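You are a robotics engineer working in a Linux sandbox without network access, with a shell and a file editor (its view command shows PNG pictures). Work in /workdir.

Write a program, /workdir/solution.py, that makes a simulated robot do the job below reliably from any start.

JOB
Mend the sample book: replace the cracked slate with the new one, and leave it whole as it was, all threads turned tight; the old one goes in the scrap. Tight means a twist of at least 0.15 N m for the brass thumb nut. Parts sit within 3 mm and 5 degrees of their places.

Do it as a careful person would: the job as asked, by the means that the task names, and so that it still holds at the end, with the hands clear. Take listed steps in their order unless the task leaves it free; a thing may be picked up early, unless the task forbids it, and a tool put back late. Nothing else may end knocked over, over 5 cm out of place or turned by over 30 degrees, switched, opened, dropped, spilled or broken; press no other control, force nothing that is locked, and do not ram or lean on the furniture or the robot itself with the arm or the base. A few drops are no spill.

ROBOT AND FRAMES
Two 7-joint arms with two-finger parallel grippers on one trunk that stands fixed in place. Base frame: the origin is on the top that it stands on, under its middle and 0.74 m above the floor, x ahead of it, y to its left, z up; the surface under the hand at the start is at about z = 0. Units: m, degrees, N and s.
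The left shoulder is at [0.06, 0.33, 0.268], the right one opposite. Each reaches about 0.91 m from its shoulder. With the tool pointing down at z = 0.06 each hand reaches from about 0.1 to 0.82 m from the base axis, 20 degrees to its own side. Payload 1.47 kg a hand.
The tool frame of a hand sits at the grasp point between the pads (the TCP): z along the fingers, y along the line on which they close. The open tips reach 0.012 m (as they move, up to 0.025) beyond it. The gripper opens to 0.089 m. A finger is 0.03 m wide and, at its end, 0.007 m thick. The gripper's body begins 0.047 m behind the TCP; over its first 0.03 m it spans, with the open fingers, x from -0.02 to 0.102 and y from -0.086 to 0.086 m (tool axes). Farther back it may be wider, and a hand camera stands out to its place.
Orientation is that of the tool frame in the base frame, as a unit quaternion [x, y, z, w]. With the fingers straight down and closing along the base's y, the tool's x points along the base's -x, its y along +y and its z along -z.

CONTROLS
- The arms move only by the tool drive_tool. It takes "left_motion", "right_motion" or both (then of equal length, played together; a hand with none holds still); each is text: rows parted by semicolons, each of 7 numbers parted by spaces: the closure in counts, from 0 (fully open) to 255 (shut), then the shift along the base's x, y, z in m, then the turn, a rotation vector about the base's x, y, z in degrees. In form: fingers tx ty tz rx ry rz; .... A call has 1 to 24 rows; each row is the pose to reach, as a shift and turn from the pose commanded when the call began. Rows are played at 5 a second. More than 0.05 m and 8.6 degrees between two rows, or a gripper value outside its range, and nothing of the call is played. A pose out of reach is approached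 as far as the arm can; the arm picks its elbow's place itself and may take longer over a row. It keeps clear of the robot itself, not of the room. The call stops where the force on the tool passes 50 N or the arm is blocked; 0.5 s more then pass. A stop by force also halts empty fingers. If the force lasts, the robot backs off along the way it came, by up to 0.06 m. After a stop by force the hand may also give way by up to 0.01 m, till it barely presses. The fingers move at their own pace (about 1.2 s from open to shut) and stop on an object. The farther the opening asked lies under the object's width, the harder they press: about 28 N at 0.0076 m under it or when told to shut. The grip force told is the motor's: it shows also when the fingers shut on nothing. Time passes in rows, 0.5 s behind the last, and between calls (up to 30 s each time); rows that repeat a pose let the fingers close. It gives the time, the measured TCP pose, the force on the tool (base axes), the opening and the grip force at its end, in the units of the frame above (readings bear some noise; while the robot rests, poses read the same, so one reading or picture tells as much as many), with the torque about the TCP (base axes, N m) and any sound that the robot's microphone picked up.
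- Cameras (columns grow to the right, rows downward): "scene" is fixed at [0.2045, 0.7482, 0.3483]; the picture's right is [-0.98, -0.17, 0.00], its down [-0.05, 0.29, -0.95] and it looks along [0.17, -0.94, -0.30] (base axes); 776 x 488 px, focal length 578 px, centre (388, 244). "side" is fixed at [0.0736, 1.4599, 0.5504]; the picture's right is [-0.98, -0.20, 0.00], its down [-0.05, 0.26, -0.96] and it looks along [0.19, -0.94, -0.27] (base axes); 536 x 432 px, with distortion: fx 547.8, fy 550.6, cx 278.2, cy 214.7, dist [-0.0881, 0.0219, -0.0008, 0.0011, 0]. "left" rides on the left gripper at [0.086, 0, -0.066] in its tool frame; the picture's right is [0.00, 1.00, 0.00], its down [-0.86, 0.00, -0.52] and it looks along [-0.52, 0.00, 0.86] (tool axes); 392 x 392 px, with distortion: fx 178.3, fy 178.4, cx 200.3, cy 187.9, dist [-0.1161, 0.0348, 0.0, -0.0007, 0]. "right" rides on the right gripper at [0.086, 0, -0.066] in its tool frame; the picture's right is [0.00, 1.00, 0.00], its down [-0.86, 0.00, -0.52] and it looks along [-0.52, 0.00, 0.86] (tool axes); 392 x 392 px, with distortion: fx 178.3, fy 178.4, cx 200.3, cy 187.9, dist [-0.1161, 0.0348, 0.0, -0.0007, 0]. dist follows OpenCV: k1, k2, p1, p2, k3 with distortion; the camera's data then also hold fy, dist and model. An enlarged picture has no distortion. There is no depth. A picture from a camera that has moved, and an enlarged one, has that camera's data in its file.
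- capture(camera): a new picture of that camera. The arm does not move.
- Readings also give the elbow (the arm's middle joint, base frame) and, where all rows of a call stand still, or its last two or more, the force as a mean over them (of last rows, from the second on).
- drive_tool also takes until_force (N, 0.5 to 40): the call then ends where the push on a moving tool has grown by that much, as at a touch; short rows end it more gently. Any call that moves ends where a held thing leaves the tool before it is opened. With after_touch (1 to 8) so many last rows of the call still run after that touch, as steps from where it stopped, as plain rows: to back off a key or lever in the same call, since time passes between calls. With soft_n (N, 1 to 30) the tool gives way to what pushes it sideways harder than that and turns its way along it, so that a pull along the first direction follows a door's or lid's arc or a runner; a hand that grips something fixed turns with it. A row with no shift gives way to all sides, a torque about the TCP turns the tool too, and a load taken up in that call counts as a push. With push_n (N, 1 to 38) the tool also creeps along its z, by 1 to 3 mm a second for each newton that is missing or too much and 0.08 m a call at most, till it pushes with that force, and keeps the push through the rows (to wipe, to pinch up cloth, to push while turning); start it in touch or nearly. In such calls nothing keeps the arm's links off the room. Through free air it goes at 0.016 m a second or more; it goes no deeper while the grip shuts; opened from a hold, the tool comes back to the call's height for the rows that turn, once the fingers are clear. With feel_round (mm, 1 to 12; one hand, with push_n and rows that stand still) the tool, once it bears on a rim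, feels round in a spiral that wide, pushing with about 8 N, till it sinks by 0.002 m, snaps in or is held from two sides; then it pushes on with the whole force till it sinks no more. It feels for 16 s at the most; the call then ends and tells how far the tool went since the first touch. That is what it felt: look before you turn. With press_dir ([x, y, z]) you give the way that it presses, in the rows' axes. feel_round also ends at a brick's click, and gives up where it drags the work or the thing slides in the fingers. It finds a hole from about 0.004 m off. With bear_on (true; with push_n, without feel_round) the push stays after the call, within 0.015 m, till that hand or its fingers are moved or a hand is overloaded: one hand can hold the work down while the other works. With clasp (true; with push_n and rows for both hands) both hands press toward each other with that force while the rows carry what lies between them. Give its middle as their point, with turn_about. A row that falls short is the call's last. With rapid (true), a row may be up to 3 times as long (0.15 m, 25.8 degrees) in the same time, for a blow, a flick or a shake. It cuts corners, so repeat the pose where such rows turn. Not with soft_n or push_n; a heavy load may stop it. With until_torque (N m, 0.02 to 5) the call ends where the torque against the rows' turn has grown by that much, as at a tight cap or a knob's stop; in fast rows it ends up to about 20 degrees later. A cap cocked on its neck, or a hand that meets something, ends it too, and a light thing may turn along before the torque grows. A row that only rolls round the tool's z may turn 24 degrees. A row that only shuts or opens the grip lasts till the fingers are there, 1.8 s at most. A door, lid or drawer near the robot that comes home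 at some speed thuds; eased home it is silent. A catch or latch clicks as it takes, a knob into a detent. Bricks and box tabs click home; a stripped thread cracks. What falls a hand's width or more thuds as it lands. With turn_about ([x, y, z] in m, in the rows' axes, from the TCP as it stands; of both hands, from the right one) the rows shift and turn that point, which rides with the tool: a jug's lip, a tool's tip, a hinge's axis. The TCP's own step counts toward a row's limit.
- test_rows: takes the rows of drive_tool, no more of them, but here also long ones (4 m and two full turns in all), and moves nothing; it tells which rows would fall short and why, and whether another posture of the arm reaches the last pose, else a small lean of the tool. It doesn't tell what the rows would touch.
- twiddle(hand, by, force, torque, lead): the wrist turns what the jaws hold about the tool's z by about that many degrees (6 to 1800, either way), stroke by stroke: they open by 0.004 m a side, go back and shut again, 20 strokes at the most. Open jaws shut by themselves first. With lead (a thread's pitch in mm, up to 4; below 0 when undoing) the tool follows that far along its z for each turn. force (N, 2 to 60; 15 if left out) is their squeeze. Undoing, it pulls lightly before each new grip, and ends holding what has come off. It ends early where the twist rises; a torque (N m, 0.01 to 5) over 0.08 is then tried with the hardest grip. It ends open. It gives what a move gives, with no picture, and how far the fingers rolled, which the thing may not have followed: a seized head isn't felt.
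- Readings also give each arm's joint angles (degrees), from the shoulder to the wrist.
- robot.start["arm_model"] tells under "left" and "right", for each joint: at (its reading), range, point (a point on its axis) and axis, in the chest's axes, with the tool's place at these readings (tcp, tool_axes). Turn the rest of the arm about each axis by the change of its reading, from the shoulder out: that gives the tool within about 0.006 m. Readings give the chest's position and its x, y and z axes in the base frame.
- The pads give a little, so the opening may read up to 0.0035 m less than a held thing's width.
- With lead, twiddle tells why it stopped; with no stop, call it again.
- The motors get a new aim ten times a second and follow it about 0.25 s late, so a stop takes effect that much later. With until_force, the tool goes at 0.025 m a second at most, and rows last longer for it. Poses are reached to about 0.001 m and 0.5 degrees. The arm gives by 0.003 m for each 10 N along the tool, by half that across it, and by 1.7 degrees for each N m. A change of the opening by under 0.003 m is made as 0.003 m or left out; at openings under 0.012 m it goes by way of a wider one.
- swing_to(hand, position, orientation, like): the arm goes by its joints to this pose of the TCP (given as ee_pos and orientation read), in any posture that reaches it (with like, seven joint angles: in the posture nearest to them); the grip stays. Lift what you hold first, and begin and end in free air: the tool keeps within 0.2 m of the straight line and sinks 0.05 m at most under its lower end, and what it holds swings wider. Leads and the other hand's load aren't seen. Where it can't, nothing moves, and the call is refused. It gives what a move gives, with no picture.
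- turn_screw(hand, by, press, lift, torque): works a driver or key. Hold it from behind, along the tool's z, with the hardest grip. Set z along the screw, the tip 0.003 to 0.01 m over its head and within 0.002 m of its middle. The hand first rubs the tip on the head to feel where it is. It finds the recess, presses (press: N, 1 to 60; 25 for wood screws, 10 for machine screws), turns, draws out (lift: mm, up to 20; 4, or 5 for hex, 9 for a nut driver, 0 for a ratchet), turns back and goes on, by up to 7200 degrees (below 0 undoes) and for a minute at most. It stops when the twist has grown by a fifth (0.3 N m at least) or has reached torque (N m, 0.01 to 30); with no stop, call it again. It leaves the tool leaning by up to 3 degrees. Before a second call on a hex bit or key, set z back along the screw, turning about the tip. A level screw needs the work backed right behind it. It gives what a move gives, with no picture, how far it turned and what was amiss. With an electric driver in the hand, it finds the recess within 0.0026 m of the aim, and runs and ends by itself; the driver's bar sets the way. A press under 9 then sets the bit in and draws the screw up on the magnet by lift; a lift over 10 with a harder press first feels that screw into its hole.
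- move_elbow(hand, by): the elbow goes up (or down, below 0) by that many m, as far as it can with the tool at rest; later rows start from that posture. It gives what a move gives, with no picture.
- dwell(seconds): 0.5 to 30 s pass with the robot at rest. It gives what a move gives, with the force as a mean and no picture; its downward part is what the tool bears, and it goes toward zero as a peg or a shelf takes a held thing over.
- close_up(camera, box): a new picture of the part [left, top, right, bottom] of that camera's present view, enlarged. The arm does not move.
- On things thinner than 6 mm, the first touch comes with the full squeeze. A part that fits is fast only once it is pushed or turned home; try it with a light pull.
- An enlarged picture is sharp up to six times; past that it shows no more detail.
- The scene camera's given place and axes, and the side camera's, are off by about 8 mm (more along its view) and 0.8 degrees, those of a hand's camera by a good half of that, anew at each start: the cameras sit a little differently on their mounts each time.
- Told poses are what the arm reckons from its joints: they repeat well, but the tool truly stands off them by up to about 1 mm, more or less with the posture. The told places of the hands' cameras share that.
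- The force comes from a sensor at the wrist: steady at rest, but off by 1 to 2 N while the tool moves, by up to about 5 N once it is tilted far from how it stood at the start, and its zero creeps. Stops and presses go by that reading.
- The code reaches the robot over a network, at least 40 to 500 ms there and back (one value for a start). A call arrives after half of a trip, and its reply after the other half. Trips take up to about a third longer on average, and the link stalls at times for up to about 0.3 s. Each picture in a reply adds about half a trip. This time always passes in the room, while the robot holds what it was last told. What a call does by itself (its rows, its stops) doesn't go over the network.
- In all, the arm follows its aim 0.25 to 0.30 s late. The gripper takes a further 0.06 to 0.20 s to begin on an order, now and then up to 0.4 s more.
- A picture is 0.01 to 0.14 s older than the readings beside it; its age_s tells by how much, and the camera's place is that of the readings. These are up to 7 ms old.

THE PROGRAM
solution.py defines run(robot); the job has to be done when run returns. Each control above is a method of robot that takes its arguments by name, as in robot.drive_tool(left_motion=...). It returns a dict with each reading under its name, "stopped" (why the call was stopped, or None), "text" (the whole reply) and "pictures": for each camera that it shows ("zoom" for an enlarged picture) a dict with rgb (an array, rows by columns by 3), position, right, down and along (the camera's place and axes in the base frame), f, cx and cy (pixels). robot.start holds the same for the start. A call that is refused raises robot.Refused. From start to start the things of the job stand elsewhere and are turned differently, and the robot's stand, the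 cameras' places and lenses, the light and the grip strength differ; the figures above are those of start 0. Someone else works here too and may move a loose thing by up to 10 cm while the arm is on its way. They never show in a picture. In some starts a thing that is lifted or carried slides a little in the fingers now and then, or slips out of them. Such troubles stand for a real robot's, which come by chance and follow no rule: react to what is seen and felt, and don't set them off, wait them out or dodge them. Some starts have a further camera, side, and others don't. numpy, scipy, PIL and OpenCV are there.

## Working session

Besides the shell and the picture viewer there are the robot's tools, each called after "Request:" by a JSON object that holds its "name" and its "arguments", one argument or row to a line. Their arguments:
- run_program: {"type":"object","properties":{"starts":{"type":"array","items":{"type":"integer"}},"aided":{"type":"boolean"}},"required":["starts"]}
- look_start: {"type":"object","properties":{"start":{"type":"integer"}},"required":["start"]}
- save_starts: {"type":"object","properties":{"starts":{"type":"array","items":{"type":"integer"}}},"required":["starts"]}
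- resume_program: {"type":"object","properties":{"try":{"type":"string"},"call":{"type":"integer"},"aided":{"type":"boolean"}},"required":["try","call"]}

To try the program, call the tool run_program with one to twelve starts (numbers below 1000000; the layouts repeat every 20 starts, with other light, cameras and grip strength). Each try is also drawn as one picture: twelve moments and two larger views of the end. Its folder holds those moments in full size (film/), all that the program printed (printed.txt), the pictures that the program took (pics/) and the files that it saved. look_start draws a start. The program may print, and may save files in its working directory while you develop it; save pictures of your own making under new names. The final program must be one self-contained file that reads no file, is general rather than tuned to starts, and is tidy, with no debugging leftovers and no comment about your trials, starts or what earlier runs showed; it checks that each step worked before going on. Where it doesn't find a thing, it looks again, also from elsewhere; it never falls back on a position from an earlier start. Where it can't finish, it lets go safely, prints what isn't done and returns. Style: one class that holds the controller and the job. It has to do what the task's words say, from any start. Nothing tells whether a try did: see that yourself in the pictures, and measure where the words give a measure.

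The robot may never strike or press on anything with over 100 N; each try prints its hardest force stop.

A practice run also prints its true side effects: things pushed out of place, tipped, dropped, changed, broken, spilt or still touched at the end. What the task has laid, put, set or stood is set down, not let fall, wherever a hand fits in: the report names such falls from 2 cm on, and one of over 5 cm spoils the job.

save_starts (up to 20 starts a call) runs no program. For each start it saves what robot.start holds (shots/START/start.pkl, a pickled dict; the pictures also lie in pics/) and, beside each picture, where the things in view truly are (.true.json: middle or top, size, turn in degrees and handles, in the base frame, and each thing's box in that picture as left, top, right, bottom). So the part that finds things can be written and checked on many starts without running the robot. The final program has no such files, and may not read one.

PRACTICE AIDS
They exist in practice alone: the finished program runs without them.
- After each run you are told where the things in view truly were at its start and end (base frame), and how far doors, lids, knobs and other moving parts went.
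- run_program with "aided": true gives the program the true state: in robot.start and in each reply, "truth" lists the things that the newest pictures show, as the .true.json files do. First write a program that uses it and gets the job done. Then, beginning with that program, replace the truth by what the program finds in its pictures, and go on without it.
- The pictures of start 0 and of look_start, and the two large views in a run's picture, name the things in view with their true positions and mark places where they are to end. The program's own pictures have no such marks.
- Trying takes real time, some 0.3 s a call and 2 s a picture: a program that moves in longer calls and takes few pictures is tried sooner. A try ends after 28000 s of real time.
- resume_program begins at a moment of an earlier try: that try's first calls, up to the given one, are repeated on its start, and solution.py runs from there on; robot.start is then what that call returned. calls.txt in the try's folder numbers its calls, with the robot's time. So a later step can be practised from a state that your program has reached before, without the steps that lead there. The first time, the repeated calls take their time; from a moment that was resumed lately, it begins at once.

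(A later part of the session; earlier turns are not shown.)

```bash
cd /workdir; sed -n 700,1275p main.py
```

```text
        sides = [np.interp(rows, side[:, 1], side[:, 0])
                 for side in (hull[:bottom + 1], np.vstack([hull[bottom:], hull[:1]])[::-1])]
        left, right = (row_sums[rows, np.clip(np.rint(edge).astype(int), 0, width - 1)]
                       for edge in (np.minimum(*sides), np.maximum(*sides)))
        return float(np.sum(right - left))

    # ------------------------------------------------------------------ the map of the table

    @staticmethod
    def map_points():
        return np.stack(np.meshgrid(MAP_X, MAP_Y, [0.0], indexing='ij'), -1)[:, :, 0]

    @staticmethod
    def on_map(layer, xy):
        index = np.rint((xy - (MAP_X[0], MAP_Y[0])) / CELL).astype(int)
        return layer[np.clip(index[..., 0], 0, len(MAP_X) - 1), np.clip(index[..., 1], 0, len(MAP_Y) - 1)]

    @staticmethod
    def clearance(blocked):
        return cv2.distanceTransform(np.uint8(~blocked), cv2.DIST_L2, 5) * CELL

    def others(self, thing):
        return [other for other in self.things if other is not thing and other.pose is not None]

    def footprint(self, thing, margin=0.0):
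        length, width, _ = BACK_SIZE if thing is self.top else SIZE[thing.shape]
        local = self.carry(np.linalg.inv(self.level(thing.pose)), self.map_points())
        return (abs(local[..., 0]) < length / 2 + margin) & (abs(local[..., 1]) < width / 2 + margin)

    def taken(self, but, margin=0.0):
        """The cells under the things of the job, other than one."""
        return np.any([self.footprint(thing, margin) for thing in self.others(but)], axis=0)

    def pegs(self):
        """The post and the pin as boxes: the pose of the top face and the size of each."""
        book = self.level(self.top.pose, 0.0)
        return [(book @ self.frame((x, 0, top)), (width, width, top))
                for x, width, top in ((POST_X, POST_WIDTH, POST_TOP), (PIN_X, PIN_WIDTH, PIN_TOP))]

    def room(self, points, but):
        """The distance from each point to the things of the job, other than one; below 0 inside them."""
        length, width, depth = SIZE['tray']
        under_top = self.top.pose[2, 3] - SIZE['plate'][2]
        boxes = self.pegs() + [(self.level(self.top.pose, BACK_SIZE[2]), BACK_SIZE),
                               (self.level(self.top.pose, under_top), (*SIZE['plate'][:2], under_top))]
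        for side in (-0.5, 0.5):
            boxes += [(self.tray.pose @ self.frame((side * (length - TRAY_WALL), 0, 0)), (TRAY_WALL, width, depth)),
                      (self.tray.pose @ self.frame((0, side * (width - TRAY_WALL), 0)), (length, TRAY_WALL, depth))]
        boxes += [(thing.pose, SIZE[thing.shape]) for thing in self.others(but) if thing is not self.tray]
        nearest = np.inf
        for pose, size in boxes:
            excess = abs(self.carry(np.linalg.inv(pose), points) + (0, 0, size[2] / 2)) - np.array(size) / 2
            distance = np.linalg.norm(np.maximum(excess, 0), axis=-1) + np.minimum(excess.max(-1), 0)
            nearest = np.minimum(nearest, distance)
        return nearest

    def hand_room(self, tool, opening, but):
        """The least distance from the hand to the things, other than one; 0 where it would touch the table."""
        tip = self.finger_reach(opening)
        points = [(x, y, -0.047) for x in np.linspace(-0.02, 0.102, 16) for y in np.linspace(-0.06, 0.06, 16)]
        for back in np.linspace(0, tip + 0.047, 18):
            thickness = np.interp(back, (0.005, 0.007, 0.04, 0.05), (0.007, 0.0155, 0.0155, 0.022))
            points += [(x, side * (opening / 2 + y), tip - back)
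                       for x in np.linspace(-0.015, 0.015, 7) for y in (0.001, thickness) for side in (-1, 1)]
        points = self.carry(tool, points)
        return self.room(points, but).min() if points[:, 2].min() > 0 else 0.0

    def goals(self, thing):
        """The poses, all as good, in which a thing is to end."""
        if thing is self.nut:
            post = self.level(self.top.pose, NUT_TOP) @ self.frame((POST_X, 0, 0))
            return [post @ self.frame((0, 0, 0), yaw) for yaw in range(0, 360, 30)]
        if thing is self.cracked_slate:
            floor = self.level(self.tray.pose, TRAY_FLOOR + SIZE['plate'][2])
            return [floor @ self.frame((x, 0, 0), yaw) for x in (0, 0.015, -0.015) for yaw in (0, 180)]
        return [self.shifted(self.top.pose, z=SIZE['plate'][2])]

    def delivers(self, thing, hold, stance, spare=0.0):
        """The goals of a thing that the arm reaches in a stance, if hold is the tool's pose in the thing's frame."""
        return [goal for goal in self.goals(thing) if self.reaches(goal @ hold, stance, spare)]

    def free_spot(self, thing):
        """A pose in which to lay the held thing down: roomy, near, and handy for taking it on to its goal."""
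        room = self.clearance(~self.free | self.taken(thing) | self.footprint(self.top, BOOK_BERTH))
        headroom = self.clearance(self.tall | self.footprint(self.top))
        length, width, depth = SIZE[thing.shape]
        needs = [(x, y) for x in np.linspace(-length / 2, length / 2, 5) for y in (-width / 2, width / 2)]
        needs += [(x, side * (width / 2 + 0.018)) for x in (-0.015, 0.015) for side in (-1, 1)]
        body = [(x, y) for x in (-0.035, 0.035, 0.105) for y in (-0.08, 0.0, 0.08)]
        spots = self.map_points()[::2, ::2, :2].reshape(-1, 2)
        spots = spots[(self.on_map(room, spots) > width / 2) & (spots[:, 0] > TRUNK_KEEP_OUT)]
        lying = self.level(FINGERS_DOWN @ self.in_hand)
        onward = [(way, stance) for way in (0, 180) for stance in REACH if not self.needs_turning(thing)
                  and self.delivers(thing, self.frame((0, 0, 0), way), stance)] or [(0, 0), (180, 0)]
        best_cost, best = np.inf, None
        for yaw in range(0, 360, 10):
            hand = self.frame((0, 0, 0), yaw)
            offset = hand @ lying
            tools = spots - offset[:2, 3]
            space = np.minimum(self.on_map(room, spots[:, None] + needs @ offset[:2, :2].T).min(1),
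                               self.on_map(headroom, tools[:, None] + body @ hand[:2, :2].T).min(1) + 0.015)
            handy = np.any([self.leeway(spots, self.yaw(offset) + way, stance) > 0.02 + END_GRIP * thing.inverted
                            for way, stance in onward], axis=0)
            leeway = self.leeway(tools, yaw, self.stance)
            cost = (np.linalg.norm(tools - self.aim[:2, 3], axis=1) + 0.0005 * abs(self.wrap(yaw - self.yaw(self.aim)))
                    - 8 * np.minimum(space, 0.04) - 3 * np.minimum(leeway, 0.06) + 1.0 * ~handy)
            cost[(space < 0.02) | (leeway <= 0.02)] = np.inf
            if cost.min() < best_cost:
                best_cost, best = cost.min(), self.frame((*spots[np.argmin(cost)], depth), self.yaw(offset))
        if best is None:
            raise RuntimeError('there is no room to lay the %s down' % thing.name)
        return best

    # ------------------------------------------------------------------ looking for things

    def lookouts(self):
        """High tool poses from which the camera sees the whole of the table's front."""
        lean = self.nudge(np.radians([0, 0, 0, 0, 10, 0]))
        ahead = [self.upright((0.36, y), 0.44, 0.0) @ lean for y in (-0.17, 0.1, -0.45)]
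        return ahead + [pose @ self.frame((-0.04, 0, 0.06), turn) for pose, turn in zip(ahead, (40, -40, 40))]

    def sightings(self, view, thing, height):
        """Where a wide view seems to show a thing that lies at this height."""
        return [pose for pose in self.candidates(view, thing, np.array([0.33, -0.17]), 0.52, height, count=3)
                if not self.claimed(pose, thing)]

    def survey(self):
        """Find the book, the new slate and the tray, and map the bare table."""
        wanted = [(self.top, COVER_TOP), (self.new_slate, SIZE['plate'][2]), (self.tray, SIZE['tray'][2])]
        for number, lookout in enumerate(self.lookouts()):
            self.travel(lookout)
            view = self.look()
            self.free |= self.sample(self.bare_table(view) * view.clear, self.project(view, self.map_points())) > 0.5
            for thing, height in wanted:
                for guess in self.sightings(view, thing, height) if thing.pose is None else []:
                    pose = self.measure(self.look(guess, thing.shape, 0.03), thing, guess)
                    if pose is not None and abs(pose[2, 3] - height) < 0.025:
                        thing.pose = self.level(pose, height)
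                        break
            if number >= 2 and all(thing.pose is not None for thing, _ in wanted):
                break
        for thing, _ in wanted:
            if thing.pose is None:
                raise RuntimeError('the %s is nowhere to be seen' % thing.name)
        self.free = cv2.morphologyEx(np.uint8(self.free), cv2.MORPH_CLOSE, np.ones((3, 3), np.uint8)) > 0
        self.free |= self.taken(None, 0.025)
        self.tall = ~self.free & ~self.footprint(self.top, 0.07)

    def note(self, thing, pose):
        """Remember a thing's measured pose; gives how far that is from the one before."""
        moved = self.gap(pose, thing.pose, axes=2)
        if thing is self.top or thing is self.tray:
            thing.pose = self.level(pose, thing.pose[2, 3])
        elif self.tilt(pose) < (ASKEW if thing is self.nut else 2.5):
            resting = SIZE[thing.shape][2]
            thing.pose = self.level(pose, resting if pose[2, 3] < resting + 0.0025 else None)
        else:
            thing.pose = pose
        return moved

    def confirm(self, thing, guess):
        """Measure a thing near guess in a close view. False if it is not seen or one view cannot settle it.

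        A thing that leans can look like a level one afloat, so that is believed only on the book's post.
        """
        pose = self.measure(self.look(guess, thing.shape), thing, guess)
        if pose is None:
            return False
        if thing is not self.top and thing is not self.tray:
            seat, play = (self.goals(thing)[0], 0.005) if thing is self.nut else (self.top.pose, 0.01)
            if pose[2, 3] > TRAY_FLOOR + SIZE[thing.shape][2] + 0.003 and self.gap(pose, seat, axes=2) > play:
                return False
        self.note(thing, pose)
        thing.inverted = thing.inverted and thing is self.nut
        return True

    def review_neighbours(self, thing):
        """Measure anew, from where the hand is, the things next to one: they may have been pushed."""
        for other in self.others(thing):
            if self.gap(other.pose, thing.pose, axes=2) < 0.15:
                self.confirm(other, other.pose)

    def examine(self, thing, place):
        """Look at a place from three sides in turn, to make a thing out near it. False if it is not there."""
        distance, azimuth = self.polar(place[:2, 3])
        views = []
        for wrist in (0.0, -75.0, 75.0):
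            self.travel(self.from_polar(np.clip(distance, 0.24, 0.6), azimuth, 0.22, wrist))
            views.append(self.look(place, thing.shape, 0.1))
            pose = self.measure(views[-1], thing, place, span=0.12)
            if pose is not None and self.confirm(thing, pose):
                return True
        pose = None if thing is self.top or thing is self.tray else self.silhouette_pose(views, thing, place)
        if pose is None:
            return False
        if thing is not self.nut:
            pose, thing.inverted = self.refine(views, thing, pose)
        self.note(thing, pose)
        return True

    def search(self, thing):
        """Find a thing that is not as it was: near its last place, then from high up, then beside the others."""
        self.take_stance(0)
        self.set_opening(FULL_OPENING)
        if self.examine(thing, thing.pose):
            return
        for lookout in self.lookouts():
            self.travel(lookout)
            places = self.sightings(self.look(), thing, thing.pose[2, 3])
            if any(self.examine(thing, place) for place in sorted(places, key=lambda pose: self.gap(pose, thing.pose))):
                return
        places = [self.at_height(other.pose, thing.pose[2, 3]) for other in self.others(thing)]
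        if not any(self.examine(thing, place) for place in places + [thing.pose]):
            raise LookupError('the %s is nowhere to be seen' % thing.name)

    def calibrate(self):
        """Work out how the hand's camera truly sits, from pictures of the cover taken all round."""
        cover, sightings = self.top, []
        distance, azimuth = self.polar(cover.pose[:2, 3])
        distance = np.clip(distance, REACH[0][0] + 0.01, REACH[0][1] - 0.04)
        for wrist, aside in ((-75, 0.04), (-25, -0.05), (25, 0.05), (75, -0.04)):
            self.travel(self.from_polar(distance, azimuth + math.degrees(aside / distance), 0.18, wrist))
            view = self.look(cover.pose, 'plate', 0.03)
            pose = self.measure(view, cover, cover.pose)
            if pose is not None and self.gap(pose, cover.pose) < 0.025:
                sightings.append((view, self.trace(view, cover, pose, 0.002)))
        if len(sightings) < 3:
            self.search(cover)
            return False

        def unpack(values):
            return self.nudge(values[:6]), cover.pose @ self.nudge([*values[6:8], 0, 0, 0, values[8]])

        def misfits(values):
            error, pose = unpack(values)
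            return [self.misfit(view, marks, pose, values[9:], view.told @ error) for view, marks in sightings]

        values, slack = np.zeros(11), np.repeat([0.02, 1.0, 0.3], [6, 3, 2])
        for scale in (5.0, 0.3):
            values = self.solve(lambda trial: np.concatenate(misfits(trial)), values, slack, scale)
        if max(np.median(abs(misfit)) for misfit in misfits(values)) > 0.7:
            self.search(cover)
            return False
        self.mount_error, cover.pose = unpack(values)
        return True

    def locate(self, thing):
        """Hover over a thing and measure its pose; look round for it if it is not as it was."""
        for _ in range(3):
            grips = self.grips(thing)
            if not grips:
                break
            stance, grip = grips[0]
            self.take_stance(stance)
            self.travel(self.upright(grip[:2, 3], HOVER_HEIGHT, self.yaw(grip)))
            before = thing.pose
            if not self.confirm(thing, before):
                break
            if self.gap(thing.pose, before, axes=2) < 0.02:
                return
        self.search(thing)

    def locate_past_load(self, thing, yaw, aside):
        """Measure the book's or the tray's pose from beside it, past the load, with the tool at about this yaw."""
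        room, headroom = self.clearance(self.taken(self.held)), self.clearance(self.tall)

        def cost(tool):
            xy = tool[:2, 3]
            return (self.gap(tool, self.aim) - 10 * min(self.on_map(room, xy), 0.045)
                    - 10 * min(self.on_map(headroom, xy), 0.12) + 10 * (not self.reaches(tool, self.stance, 0.003)))
< truncated lines 271-310 >
...at has to be turned over, by the end far from the camera. A nut that has to be turned is
        best held at the pads' edge far from the camera and, if it stands on its rim, facing the camera.
        """
        pose, height = thing.pose, GRIP_HEIGHT[thing.shape]
        scrap = thing is self.cracked_slate and thing is not self.top
        to_turn = self.needs_turning(thing) and not scrap and (thing is self.nut or self.is_aside(thing))
        if thing is self.nut:
            middle, askew = self.carry(pose, (0, 0, -SIZE['nut'][2] / 2)), self.tilt(pose) > ASKEW
            facing = math.degrees(math.atan2(pose[1, 2], pose[0, 2]))
            options = [(abs(x - RIM_GRIP * to_turn) + 10 * shy + 0.05 * (askew and to_turn and turn > 0),
                        self.frame(middle, facing + turn) @ self.frame((x, 0, SIZE['nut'][2] / 2 + height + shy)))
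                       for x in ((0.0, RIM_GRIP, -0.013, 0.013) if askew or to_turn else (0.0,)) for shy in (0.0, 0.003)
                       for turn in range(0, 360, 180 if askew else 15)]
        else:
            options = [(abs(x + END_GRIP * to_turn) + 10 * shy,
                        pose @ self.frame((0, 0, 0), way) @ self.frame((x, 0, height + shy)))
                       for x in np.linspace(-END_GRIP, END_GRIP, 9) for shy in (0.0, 0.003) for way in (0, 180)]
        ranked = []
        for (cost, over), stance in itertools.product(options, REACH):
            grip = over @ FINGERS_DOWN
            leeway = self.leeway(grip[:2, 3], self.yaw(grip), stance)
            if leeway >= 0:
                hold = np.linalg.inv(self.level(pose)) @ self.level(grip)
                relayed = stance != 0 if to_turn else not self.delivers(thing, hold, stance)
                wrist = math.radians(self.yaw(grip) - self.polar(grip[:2, 3])[1])
                cost += (0.07 if scrap else 0.008) * relayed + 0.002 * (stance != self.stance) + 0.003 * abs(stance)
                cost += 0.002 * (1 - math.cos(wrist)) - 0.01 * leeway + 0.05 * (leeway == 0)
                ranked.append((cost + 0.02 * self.on_map(self.tall, self.carry(grip, (0.1, 0, 0))[:2]), stance, grip))
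        return [(stance, grip) for _, stance, grip in sorted(ranked, key=lambda option: option[0])]

    def needs_turning(self, thing):
        return thing.inverted or (thing is self.nut and self.tilt(thing.pose) > ON_RIM)

    def clear_grip(self, thing):
        """The handiest stance, tool pose and opening at which the fingers have room; None if they have none."""
        width = SIZE[thing.shape][1]
        if self.tilt(thing.pose) < 50 or thing is self.nut:
            for (stance, grip), opening in itertools.product(self.grips(thing), (OPENING[thing.shape], width + 0.007)):
                if (self.hand_room(grip, opening, thing) > 0.0015 * (1 + self.misses)
                        and self.hand_room(grip, width, thing) > 0):
                    return stance, grip, opening
        return None

    def drag_free(self, thing):
        """Slide a thing that leaves the fingers no room away from its neighbours, by pressing on its top.

        A plate that leans sideways is pressed on its upper edge, lest the fingertips slide down its face.
        """
        length, width, depth = SIZE[thing.shape]
        outline = self.carry(thing.pose, self.rectangle(length, width, 0.01, 0.0)[0]) * (1, 1, 0) + (0, 0, depth / 2)
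        unknown = self.clearance(~self.free)
        uphill = np.sign(thing.pose[2, 1]) * (abs(thing.pose[2, 1]) > 0.17)
        crest = self.frame(self.carry(thing.pose, (0, uphill * width / 2, 0)), self.yaw(thing.pose))

        def freedom(shift):
            paths = outline + np.linspace(0.25, 1, 4)[:, None, None] * shift
            return np.minimum(self.room(paths, thing), self.on_map(unknown, paths[..., :2])).min(1).sum()

        def touch_at(turn):
            inset = 0.002 + 0.008 * abs(math.sin(math.radians(turn)))
            return crest @ self.frame((0, -uphill * inset, self.finger_reach(0.0)), turn) @ FINGERS_DOWN

        shifts = [0.045 * self.frame((0, 0, 0), yaw)[:3, 0] for yaw in range(0, 360, 15)]
        options = [(freedom(shift) + 3 * min(self.hand_room(touch, 0.0, thing), 0.004) - 0.002 * abs(stance),
                    stance, touch, shift)
                   for shift in sorted(shifts, key=freedom)[-6:] for touch in map(touch_at, range(0, 360, 30))
                   for stance in REACH
                   if self.reaches(touch, stance) and self.reaches(self.shifted(touch, *shift), stance)]
        if not options:
            raise RuntimeError('the %s is out of reach' % thing.name)
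        _, stance, touch, shift = max(options, key=lambda option: option[0])
        self.take_stance(stance)
        self.travel(self.at_height(touch, HOVER_HEIGHT))
        self.set_opening(0.0)
        if (not self.move(self.shifted(touch, z=0.02), step=0.005, until_force=5.0)
                and self.move(self.at_height(touch, self.finger_reach(0.0) + 0.002), step=0.0025, until_force=3.0)):
            self.play([self.aim] * 8, push_n=7.0)
            self.play(self.line(self.shifted(self.aim, *shift), 0.0019, 6.0), push_n=7.0)
            thing.pose = self.level(self.shifted(thing.pose, *shift), depth)
        self.rise()
        self.set_opening(OPENING[thing.shape])
        self.misses = 0

    def lower_open_hand(self, stance, grip, opening, thing):
        """Bring the open fingers down either side of a thing."""
        self.take_stance(stance)
        self.travel(self.at_height(grip, max(HOVER_HEIGHT, grip[2, 3] + 0.03)))
        self.set_opening(opening)
        self.move(grip @ self.frame((0, 0, -0.025)))
        if self.move(grip, step=0.005, until_force=5.0) and self.gap(self.tool(), grip) > 0.003:
            if self.misses > 1:
                self.awkward.append((stance, grip))
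            raise RuntimeError('the fingers met something on the way to the %s' % thing.name)

    def close_on(self, thing):
        self.set_opening(0.0)
        if not self.holds(thing):
            raise RuntimeError('the fingers missed the %s' % thing.name)

    def take_up(self, thing):
        """Count a thing as held, and no longer as part of the book."""
        self.held, self.in_hand = thing, np.linalg.inv(self.tool()) @ thing.pose
        if thing is self.top:
            self.top = self.thing('sample', 'plate', None, self.shifted(thing.pose, z=-SIZE['plate'][2]))
            self.things.append(self.top)

    def lift(self):
        """Raise the load just clear of the post, gently while anything may catch it; let go if it is caught."""
        thing, start = self.held, self.aim
        body = self.carry(start @ self.in_hand, self.vertices(thing.shape))
        needed = POST_TOP + 0.012 - body[:, 2].min()
        gently = needed if self.room(body, thing).min() < 0.015 else min(needed, 0.01)
        if gently > 0.003 and self.move(self.shifted(start, z=gently), step=0.005, until_force=7.0):
            self.let_go()
            raise RuntimeError('the %s is caught' % thing.name)
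        self.rise(start[2, 3] + needed)

    def pick(self, thing):
        """Take a thing that has just been located and lift it, or else make room to take it."""
        if thing is self.nut and self.on_post():
            return self.unscrew()
        if self.misses or self.clear_grip(thing) is None:
            self.review_neighbours(thing)
        choice = self.clear_grip(thing)
        if choice is None and thing is self.top:
            raise RuntimeError('the fingers have no room at the book')
        if choice is None:
            return self.drag_free(thing)
        self.misses += thing is not self.top
        self.lower_open_hand(*choice, thing)
        unloaded = self.force()
        self.close_on(thing)
        self.misses = 0
        x, y, _ = (self.force() - unloaded) / SIDE_STIFFNESS
        self.take_up(thing)
        self.move(self.shifted(self.aim, x, y, 0.002))
        self.lift()

    # ------------------------------------------------------------------ putting things down

    def let_go(self):
        thing, self.held = self.held, None
        thing.pose = self.level(self.tool() @ self.in_hand)
        self.set_opening(OPENING[thing.shape])
        self.move(self.aim @ self.frame((0, 0, -0.025)), step=0.008)
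        self.rise()

    def carry_over(self, pose):
        """Bring the load level over a pose, no lower than it is carried now."""
        tool = pose @ np.linalg.inv(self.in_hand)
        self.travel(self.at_height(tool, max(CARRY_HEIGHT, self.aim[2, 3])))

    def lay_down(self, lying):
        """Lay the held thing down in a level pose. False if something is in the way."""
        self.carry_over(lying)
        clear = 0.012 if self.inspect_load() else 0.04
        goal = self.level(self.tool() @ self.in_hand, lying[2, 3]) @ np.linalg.inv(self.in_hand)
        self.move(self.shifted(goal, z=0.045))
        if not self.move(self.shifted(goal, z=clear), step=0.005, until_force=3.0):
            if not self.move(self.shifted(goal, z=-0.007), step=0.0015, until_force=3.0):
                raise RuntimeError('the %s found nothing to rest on' % self.held.name)
        if self.tool()[2, 3] > goal[2, 3] + clear / 2:
            self.lift()
            return False
        self.let_go()
        return True

    def tip_down(self):
        """Lower a load that is not level till it or the fingers touch the table, and let it settle."""
        thing = self.held
        lowest = self.carry(self.aim @ self.in_hand, self.vertices(thing.shape))[:, 2].min()
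        ground = self.shifted(self.aim, z=-lowest)
        if not self.move(self.shifted(ground, z=0.025), step=0.005, until_force=5.0):
            self.move(self.shifted(ground, z=-0.008), step=0.002, until_force=3.0)
        self.let_go()
        thing.pose = self.at_height(thing.pose, SIZE[thing.shape][2])

    def turning_place(self, start, end, distances, wrists):
        """The upright tool pose on the table with most room to lay the hand out from start to end along its x."""
        room = self.clearance(~self.free | self.taken(self.held))
        headroom = self.clearance(self.tall | self.footprint(self.top))

        def space(place):
            way = self.carry(place, np.linspace((start, 0, 0), (end, 0, 0), 25))[:, :2]
            spare = min(self.on_map(room, way[:15]).min() - 0.04, self.on_map(headroom, way).min() - 0.06, 0.05)
            return spare - 0.001 * self.gap(place, self.aim)

        place = max((self.from_polar(distance, azimuth, 0.0, wrist) for wrist in wrists
                     for distance in distances for azimuth in range(-70, 50, 5)), key=space)
        if space(place) < 0:
            raise RuntimeError('there is no room to turn the %s over' % self.held.name)
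        return place

    def turn_over(self):
        """Stand the plate that is held by one end on its other end, and lay it over, pivoting between the pads."""
        length, _, depth = SIZE['plate']
        foot = self.turning_place(0.0, 0.36, (0.24, 0.28, 0.32), (0, -20, 20, -40, 40))
        lever = length / 2 + self.in_hand[0, 3]

        def held_at(lean, pitch, radius):
            """The tool pitched so, with its pads this far from the plate's foot and leaning so far beyond it."""
            across, up = math.sin(math.radians(lean)), math.cos(math.radians(lean))
            pads = foot @ self.frame((radius * across, 0, -radius * up - depth / 2 * across))
            return pads @ self.nudge(np.radians([0, 0, 0, 0, -pitch, 0])) @ self.frame((0, 0, -PAD_MIDDLE))

        self.travel(held_at(5, 0, lever + 0.02))
        self.play([held_at(5, pitch, lever + 0.02) for pitch in (*range(5, 100, 5), 95, 95)])
        self.move(held_at(5, 95, lever - 0.01), step=0.002, until_force=4.0)
        lever = self.carry(self.aim, (0, 0, PAD_MIDDLE))[2] - 0.001
        self.play([held_at(5 + 80 * share, 95 * (1 - share ** 1.5), lever) for share in np.linspace(0, 1, 48)])
        self.move(held_at(90, 0, lever), step=0.002, until_force=8.0)
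        self.in_hand, self.held.inverted = self.frame((0, 0, 0), 180) @ self.in_hand, False
        self.let_go()

    def righting_pitch(self):
        """How far the hand has to pitch its camera up to turn the nut face up; 0 if it is not held for that."""
        offset = self.carry(self.in_hand, (0, 0, -SIZE['nut'][2] / 2))[0]
        if self.held is not self.nut or not self.needs_turning(self.nut) or self.stance or offset > -RIM_GRIP / 2:
            return 0.0
        if self.tilt(self.in_hand) < ON_RIM:
            return 180.0
        return max(0.0, math.degrees(math.atan2(self.in_hand[0, 2], -self.in_hand[2, 2])))

    def right_nut(self):
        """Set the nut down pitched face up; one that is upside down gets only as far as its rim at one go."""
        place = self.at_height(self.turning_place(0.03, -0.33, (0.36, 0.42, 0.48, 0.32), (60, -60, 80)), CARRY_HEIGHT)
        self.travel(place)
        self.move(place @ self.nudge(np.radians([0, 0, 0, 0, min(0.7 * self.righting_pitch(), 75.0), 0])))
        self.nut.inverted = False
        self.tip_down()
        self.move(self.at_height(place, HOVER_HEIGHT))

    def lay_aside(self):
        """Lay the held thing on a free part of the table."""
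        thing = self.held
        if self.righting_pitch():
            return self.right_nut()
        for _ in range(3):
            spot = self.free_spot(thing)
            if self.tilt(self.in_hand) > ASKEW:
                yaw = self.yaw(spot) - self.yaw(FINGERS_DOWN @ self.in_hand)
                self.travel(self.upright(spot[:2, 3], CARRY_HEIGHT, yaw))
                return self.tip_down()
            if self.lay_down(spot):
                return
            thing.pose = spot
            self.free &= ~self.footprint(thing)
        raise RuntimeError('no free place was found for the %s' % thing.name)

    def reachable_goal(self):
        """The goal nearest in turn that the load can be brought to as it is held; None if there is none."""
        hold, now = np.linalg.inv(self.in_hand), self.aim @ self.in_hand
        goals = self.delivers(self.held, hold, self.stance, spare=-0.003) if self.tilt(self.in_hand) < 8 else []
        return min(goals, key=lambda goal: abs(self.wrap(self.yaw(goal) - self.yaw(now))), default=None)

    def scrap_plate(self):
        """Lay the held plate in the middle of the tray."""
        if self.reachable_goal() is not None:
            self.locate_past_load(self.tray, self.yaw(self.reachable_goal() @ np.linalg.inv(self.in_hand)), 0.125)
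        if self.reachable_goal() is None:
            return self.lay_aside()
        if not self.lay_down(self.reachable_goal()):
            raise RuntimeError('something is in the way in the tray')

    def line_up(self, seat, off_centre):
        """Hold the load, if it is no more off centre than this, over the post; gives the tool pose for its seat."""
        for _ in range(3):
```

```bash
cd /workdir; sed -n 225,296p runs/059_start3026/log.txt | cut -c1-200; ls runs/059_start3026 | head -40; ls runs/059_start3026/pics | wc -l
```

```text
   SPOT sample (370.0 -520.0 10.0 y-110.23 t-0.00,0.00)
173 375s travel<carry_over (369.4 -520.5 115.1 y-110.04 t0.28,0.20) F [0.0, -0.1, -0.6] M [0.01, 0.0, 0.01] w50.0 q [-37, -10, 6, 148, 1, 42, 78] 
174 PIC inspect_load<inspect_load res [-0.5, -0.4, 0.1]
   fit 30 sample (369.6 -519.8 100.2 y-110.17 t0.14,-0.22) guess (369.5 -520.5 100.3 y-110.28 t0.21,0.02) 
   in hand True (-0.8 -0.0 -14.9 y-0.12 t0.00,0.00)
175 377s lay_down<lay_down (369.4 -520.5 69.9 y-109.95 t0.28,0.20) F [0.0, -0.1, -0.6] M [0.01, 0.0, 0.01] w50.0 q [-37, -3, 6, 150, 0, 33, 79] 
176 379s lay_down<lay_down (369.2 -520.9 37.0 y-109.95 t-0.16,0.03) F [0.0, -0.1, -0.3] M [0.02, -0.01, 0.01] w50.0 q [-37, 3, 5, 151, 0, 26, 78] 
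177 382s lay_down<lay_down (369.4 -521.2 25.0 y-109.95 t-0.09,-0.07) F [0.1, -0.2, 0.2] M [-0.05, 0.05, 0.02] w50.0 q [-37, 5, 5, 151, -1, 24, 79] {'stopped': "stopped in row 10 (right hand): the forc
178 383s set_opening<let_go (369.4 -521.1 25.0 y-109.95 t-0.09,-0.07) F [0.2, -0.0, 0.1] M [0.02, 0.02, 0.02] w66.0 q [-37, 5, 5, 151, -1, 24, 79] 
179 385s let_go<lay_down (369.0 -520.9 50.6 y-109.95 t0.07,-0.09) F [0.1, 0.1, 0.0] M [0.0, 0.02, 0.01] w66.0 q [-37, 0, 5, 151, 0, 29, 78] 
180 386s rise<let_go (368.8 -520.9 140.5 y-109.95 t0.07,-0.09) F [-0.1, -0.2, 0.1] M [0.02, -0.02, 0.01] w66.0 q [-36, -13, 4, 146, 2, 47, 77] 
181 PIC confirm<locate res [-0.5, -0.3, 0.5]
   fit 31 sample (369.8 -520.2 8.8 y-110.07 t-0.27,0.18) guess (369.7 -520.4 10.1 y-110.07 t-0.00,0.00) 
   NOTE sample (369.8 -520.2 10.0 y-110.07 t-0.00,0.00) moved 0.3 
182 390s travel<locate (316.0 -246.1 139.9 y-38.07 t0.18,0.18) F [0.1, -0.1, 0.2] M [0.02, 0.02, 0.01] w66.0 q [2, -36, 17, 163, 12, 53, 46] 
183 PIC confirm<locate res [-0.5, 0.1, -0.1]
   fit 32 sample (317.0 -246.7 46.5 y-37.50 t-0.18,-0.06) guess (316.5 -246.2 46.0 y-37.68 t-0.00,0.00) 
   NOTE sample (317.0 -246.7 46.0 y-37.50 t-0.00,0.00) moved 0.7 
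184 PIC confirm<locate res [-0.5, 0.1, -0.1]
   fit 33 cracked slate (316.5 -245.9 45.9 y-37.66 t-0.14,-0.24) guess (317.0 -246.7 46.0 y-37.50 t-0.00,0.00) 
   NOTE cracked slate (316.5 -245.9 46.0 y-37.66 t-0.00,0.00) moved 0.9 
   GRIP cracked slate (0, '(0.0 -0.0 14.5 y0.00 t0.00,0.00)', 0.066)
   GRIP cracked slate (0, '(0.0 -0.0 14.5 y0.00 t0.00,0.00)', 0.066)
185 392s lower_open_hand<pick (316.1 -245.9 85.5 y-37.56 t0.07,0.22) F [0.1, 0.1, 0.2] M [-0.01, 0.02, 0.02] w66.0 q [2, -26, 20, 167, 13, 39, 46] 
186 394s lower_open_hand<pick (316.2 -246.4 60.4 y-37.56 t0.07,0.22) F [0.2, -0.2, 0.0] M [0.03, 0.02, 0.01] w66.0 q [1, -20, 21, 168, 13, 32, 47] 
187 396s set_opening<close_on (316.2 -246.3 60.7 y-37.45 t0.18,0.18) F [0.2, -0.1, 0.2] M [0.01, 0.03, 0.02] w50.0 q [1, -20, 21, 168, 13, 32, 47] 
188 397s pick<step (316.0 -246.5 61.7 y-37.56 t0.18,0.18) F [0.2, -0.1, -2.2] M [0.01, 0.02, 0.01] w50.0 q [1, -21, 20, 168, 13, 32, 47] 
189 400s lift<lift (316.1 -246.5 114.8 y-37.56 t0.18,0.18) F [0.0, -0.1, -1.9] M [0.03, 0.0, 0.01] w50.0 q [2, -32, 18, 165, 13, 46, 46] 
190 403s travel<locate_past_load (428.5 74.8 114.9 y-71.77 t0.07,0.09) F [0.3, -0.1, 0.6] M [0.02, 0.03, 0.01] w13.9 q [18, 26, 34, 107, -18, 52, 132] {'stopped': 'stopped in row 12 (right hand): the 
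   RECOVER None
191 404s set_opening<recover (428.3 74.9 114.7 y-71.70 t-0.16,-0.03) F [0.1, -0.2, 0.2] M [0.02, -0.02, 0.01] w44.0 q [18, 26, 34, 107, -18, 52, 131] 
192 406s rise<recover (428.6 74.6 139.8 y-71.77 t-0.16,-0.03) F [0.1, 0.1, 0.5] M [-0.02, 0.0, 0.01] w44.0 q [17, 23, 34, 106, -16, 55, 130] 
193 411s travel<locate (428.8 74.4 140.0 y80.51 t0.06,-0.25) F [0.2, -0.1, 0.2] M [0.01, 0.03, 0.01] w44.0 q [-4, 36, 62, 104, -35, 62, -10] 
194 413s travel<locate (429.5 75.0 139.7 y107.82 t-0.09,0.07) F [0.3, 0.1, 0.4] M [-0.01, 0.04, 0.01] w44.0 q [-6, 39, 65, 104, -39, 64, -35] 
195 PIC confirm<locate res [0.5, 0.0, -0.3]
   fit 34 cracked slate None guess (429.0 75.0 10.0 y-71.98 t-0.00,0.00) 
   fit 35 cracked slate (411.3 36.7 -0.3 y-68.20 t1.33,2.87) guess (411.0 43.0 10.0 y-68.00 t0.00,0.00) 
   NOTE cracked slate (411.3 36.7 -0.3 y-68.20 t1.33,2.87) moved 42.2 
196 416s travel<locate (410.3 36.3 139.7 y111.76 t-0.13,0.22) F [-0.1, 0.1, 0.1] M [-0.01, -0.01, 0.02] w44.0 q [-18, 34, 73, 114, -38, 60, -39] 
197 PIC confirm<locate res [-0.2, -0.4, -0.3]
   fit 36 cracked slate None guess (411.3 36.7 -0.3 y-68.20 t1.33,2.87) 
   fit 37 cracked slate None guess (417.3 32.7 -0.3 y-68.00 t0.00,0.00) 
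   fit 38 cracked slate None guess (417.3 32.7 -0.3 y112.00 t0.00,0.00) 
198 418s set_opening<search (410.4 36.5 139.7 y111.60 t-0.13,0.22) F [-0.0, 0.1, 0.2] M [0.01, -0.01, 0.01] w88.7 q [-17, 34, 72, 114, -38, 60, -39] 
199 421s travel<examine (411.2 36.6 220.5 y46.41 t-0.05,0.11) F [0.0, 0.1, 0.0] M [-0.01, -0.01, 0.01] w88.7 q [-15, 18, 68, 108, -18, 66, 13] 
200 PIC examine<search res [-0.1, -0.1, 0.5]
   fit 39 cracked slate (408.8 31.9 -7.4 y-67.92 t0.90,4.78) guess (411.3 36.7 -0.3 y-68.20 t1.33,2.87) 
201 PIC confirm<examine res [-0.1, -0.1, 0.5]
   fit 40 cracked slate None guess (408.8 31.9 -7.4 y-67.92 t0.90,4.78) 
   fit 41 cracked slate None guess (404.8 41.9 -7.4 y-68.00 t0.00,0.00) 
   fit 42 cracked slate None guess (404.8 41.9 -7.4 y112.00 t0.00,0.00) 
202 426s travel<examine (411.5 36.4 219.5 y-28.60 t-0.08,0.14) F [0.0, 0.0, 0.3] M [0.0, 0.0, 0.01] w88.7 q [-3, 13, 54, 109, -11, 64, 83] 
203 PIC examine<search res [0.2, -0.3, -0.5]
   fit 43 cracked slate None guess (411.3 36.7 -0.3 y-68.20 t1.33,2.87) 
   fit 44 cracked slate None guess (408.3 45.7 -0.3 y-68.00 t0.00,0.00) 
   fit 45 cracked slate None guess (408.3 45.7 -0.3 y112.00 t0.00,0.00) 
204 432s travel<examine (410.9 36.9 220.1 y121.33 t-0.14,0.21) F [0.1, 0.1, 0.4] M [-0.01, 0.01, 0.01] w88.7 q [-23, 31, 82, 108, -32, 71, -52] 
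205 433s travel<examine (411.1 36.7 220.0 y121.18 t-0.14,0.21) F [0.1, 0.0, 0.3] M [-0.02, 0.02, 0.01] w88.7 q [-23, 30, 82, 108, -32, 71, -52] 
206 PIC examine<search res [-0.2, 0.0, 0.0]
   fit 46 cracked slate None guess (411.3 36.7 -0.3 y-68.20 t1.33,2.87) 
   fit 47 cracked slate None guess (414.3 42.7 -0.3 y-68.00 t0.00,0.00) 
   fit 48 cracked slate None guess (414.3 42.7 -0.3 y112.00 t0.00,0.00) 
   SILHOUETTE cracked slate (411.2 45.1 14.7 y111.72 t0.04,-25.67) 27 
   REFINED (412.5 45.7 12.6 y-67.93 t0.06,16.93) 17 inverted False
   NOTE cracked slate (411.2 45.1 17.3 y-67.93 t0.06,16.93) moved 8.5 
   GRIP cracked slate None
207 PIC confirm<review_neighbours res [-0.2, 0.0, 0.0]
   fit 49 cover (490.8 -30.1 9.1 y-60.21 t0.23,-0.28) guess (490.1 -29.6 10.0 y-60.08 t-0.00,0.00) 
   NOTE cover (490.8 -30.1 10.0 y-60.21 t-0.00,0.00) moved 0.8 
208 PIC confirm<review_neighbours res [-0.2, 0.0, 0.0]
   fit 50 scrap tray (324.8 17.4 23.7 y106.52 t0.00,0.00) guess (318.0 23.5 26.0 y107.02 t0.00,0.00) 
   NOTE scrap tray (324.8 17.4 26.0 y106.52 t0.00,0.00) moved 9.2 
calls.txt
film
film.png
fit001.jpg
fit002.jpg
fit003.jpg
fit004.jpg
fit005.jpg
fit006.jpg
fit007.jpg
fit008.jpg
fit009.jpg
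fit010.jpg
fit011.jpg
fit012.jpg
fit013.jpg
fit014.jpg
fit015.jpg
fit016.jpg
fit017.jpg
fit018.jpg
fit019.jpg
fit020.jpg
fit021.jpg
fit022.jpg
fit023.jpg
fit024.jpg
fit025.jpg
fit026.jpg
fit027.jpg
fit028.jpg
fit029.jpg
fit030.jpg
fit031.jpg
fit032.jpg
fit033.jpg
fit034.jpg
fit035.jpg
fit036.jpg
fit037.jpg
106
```

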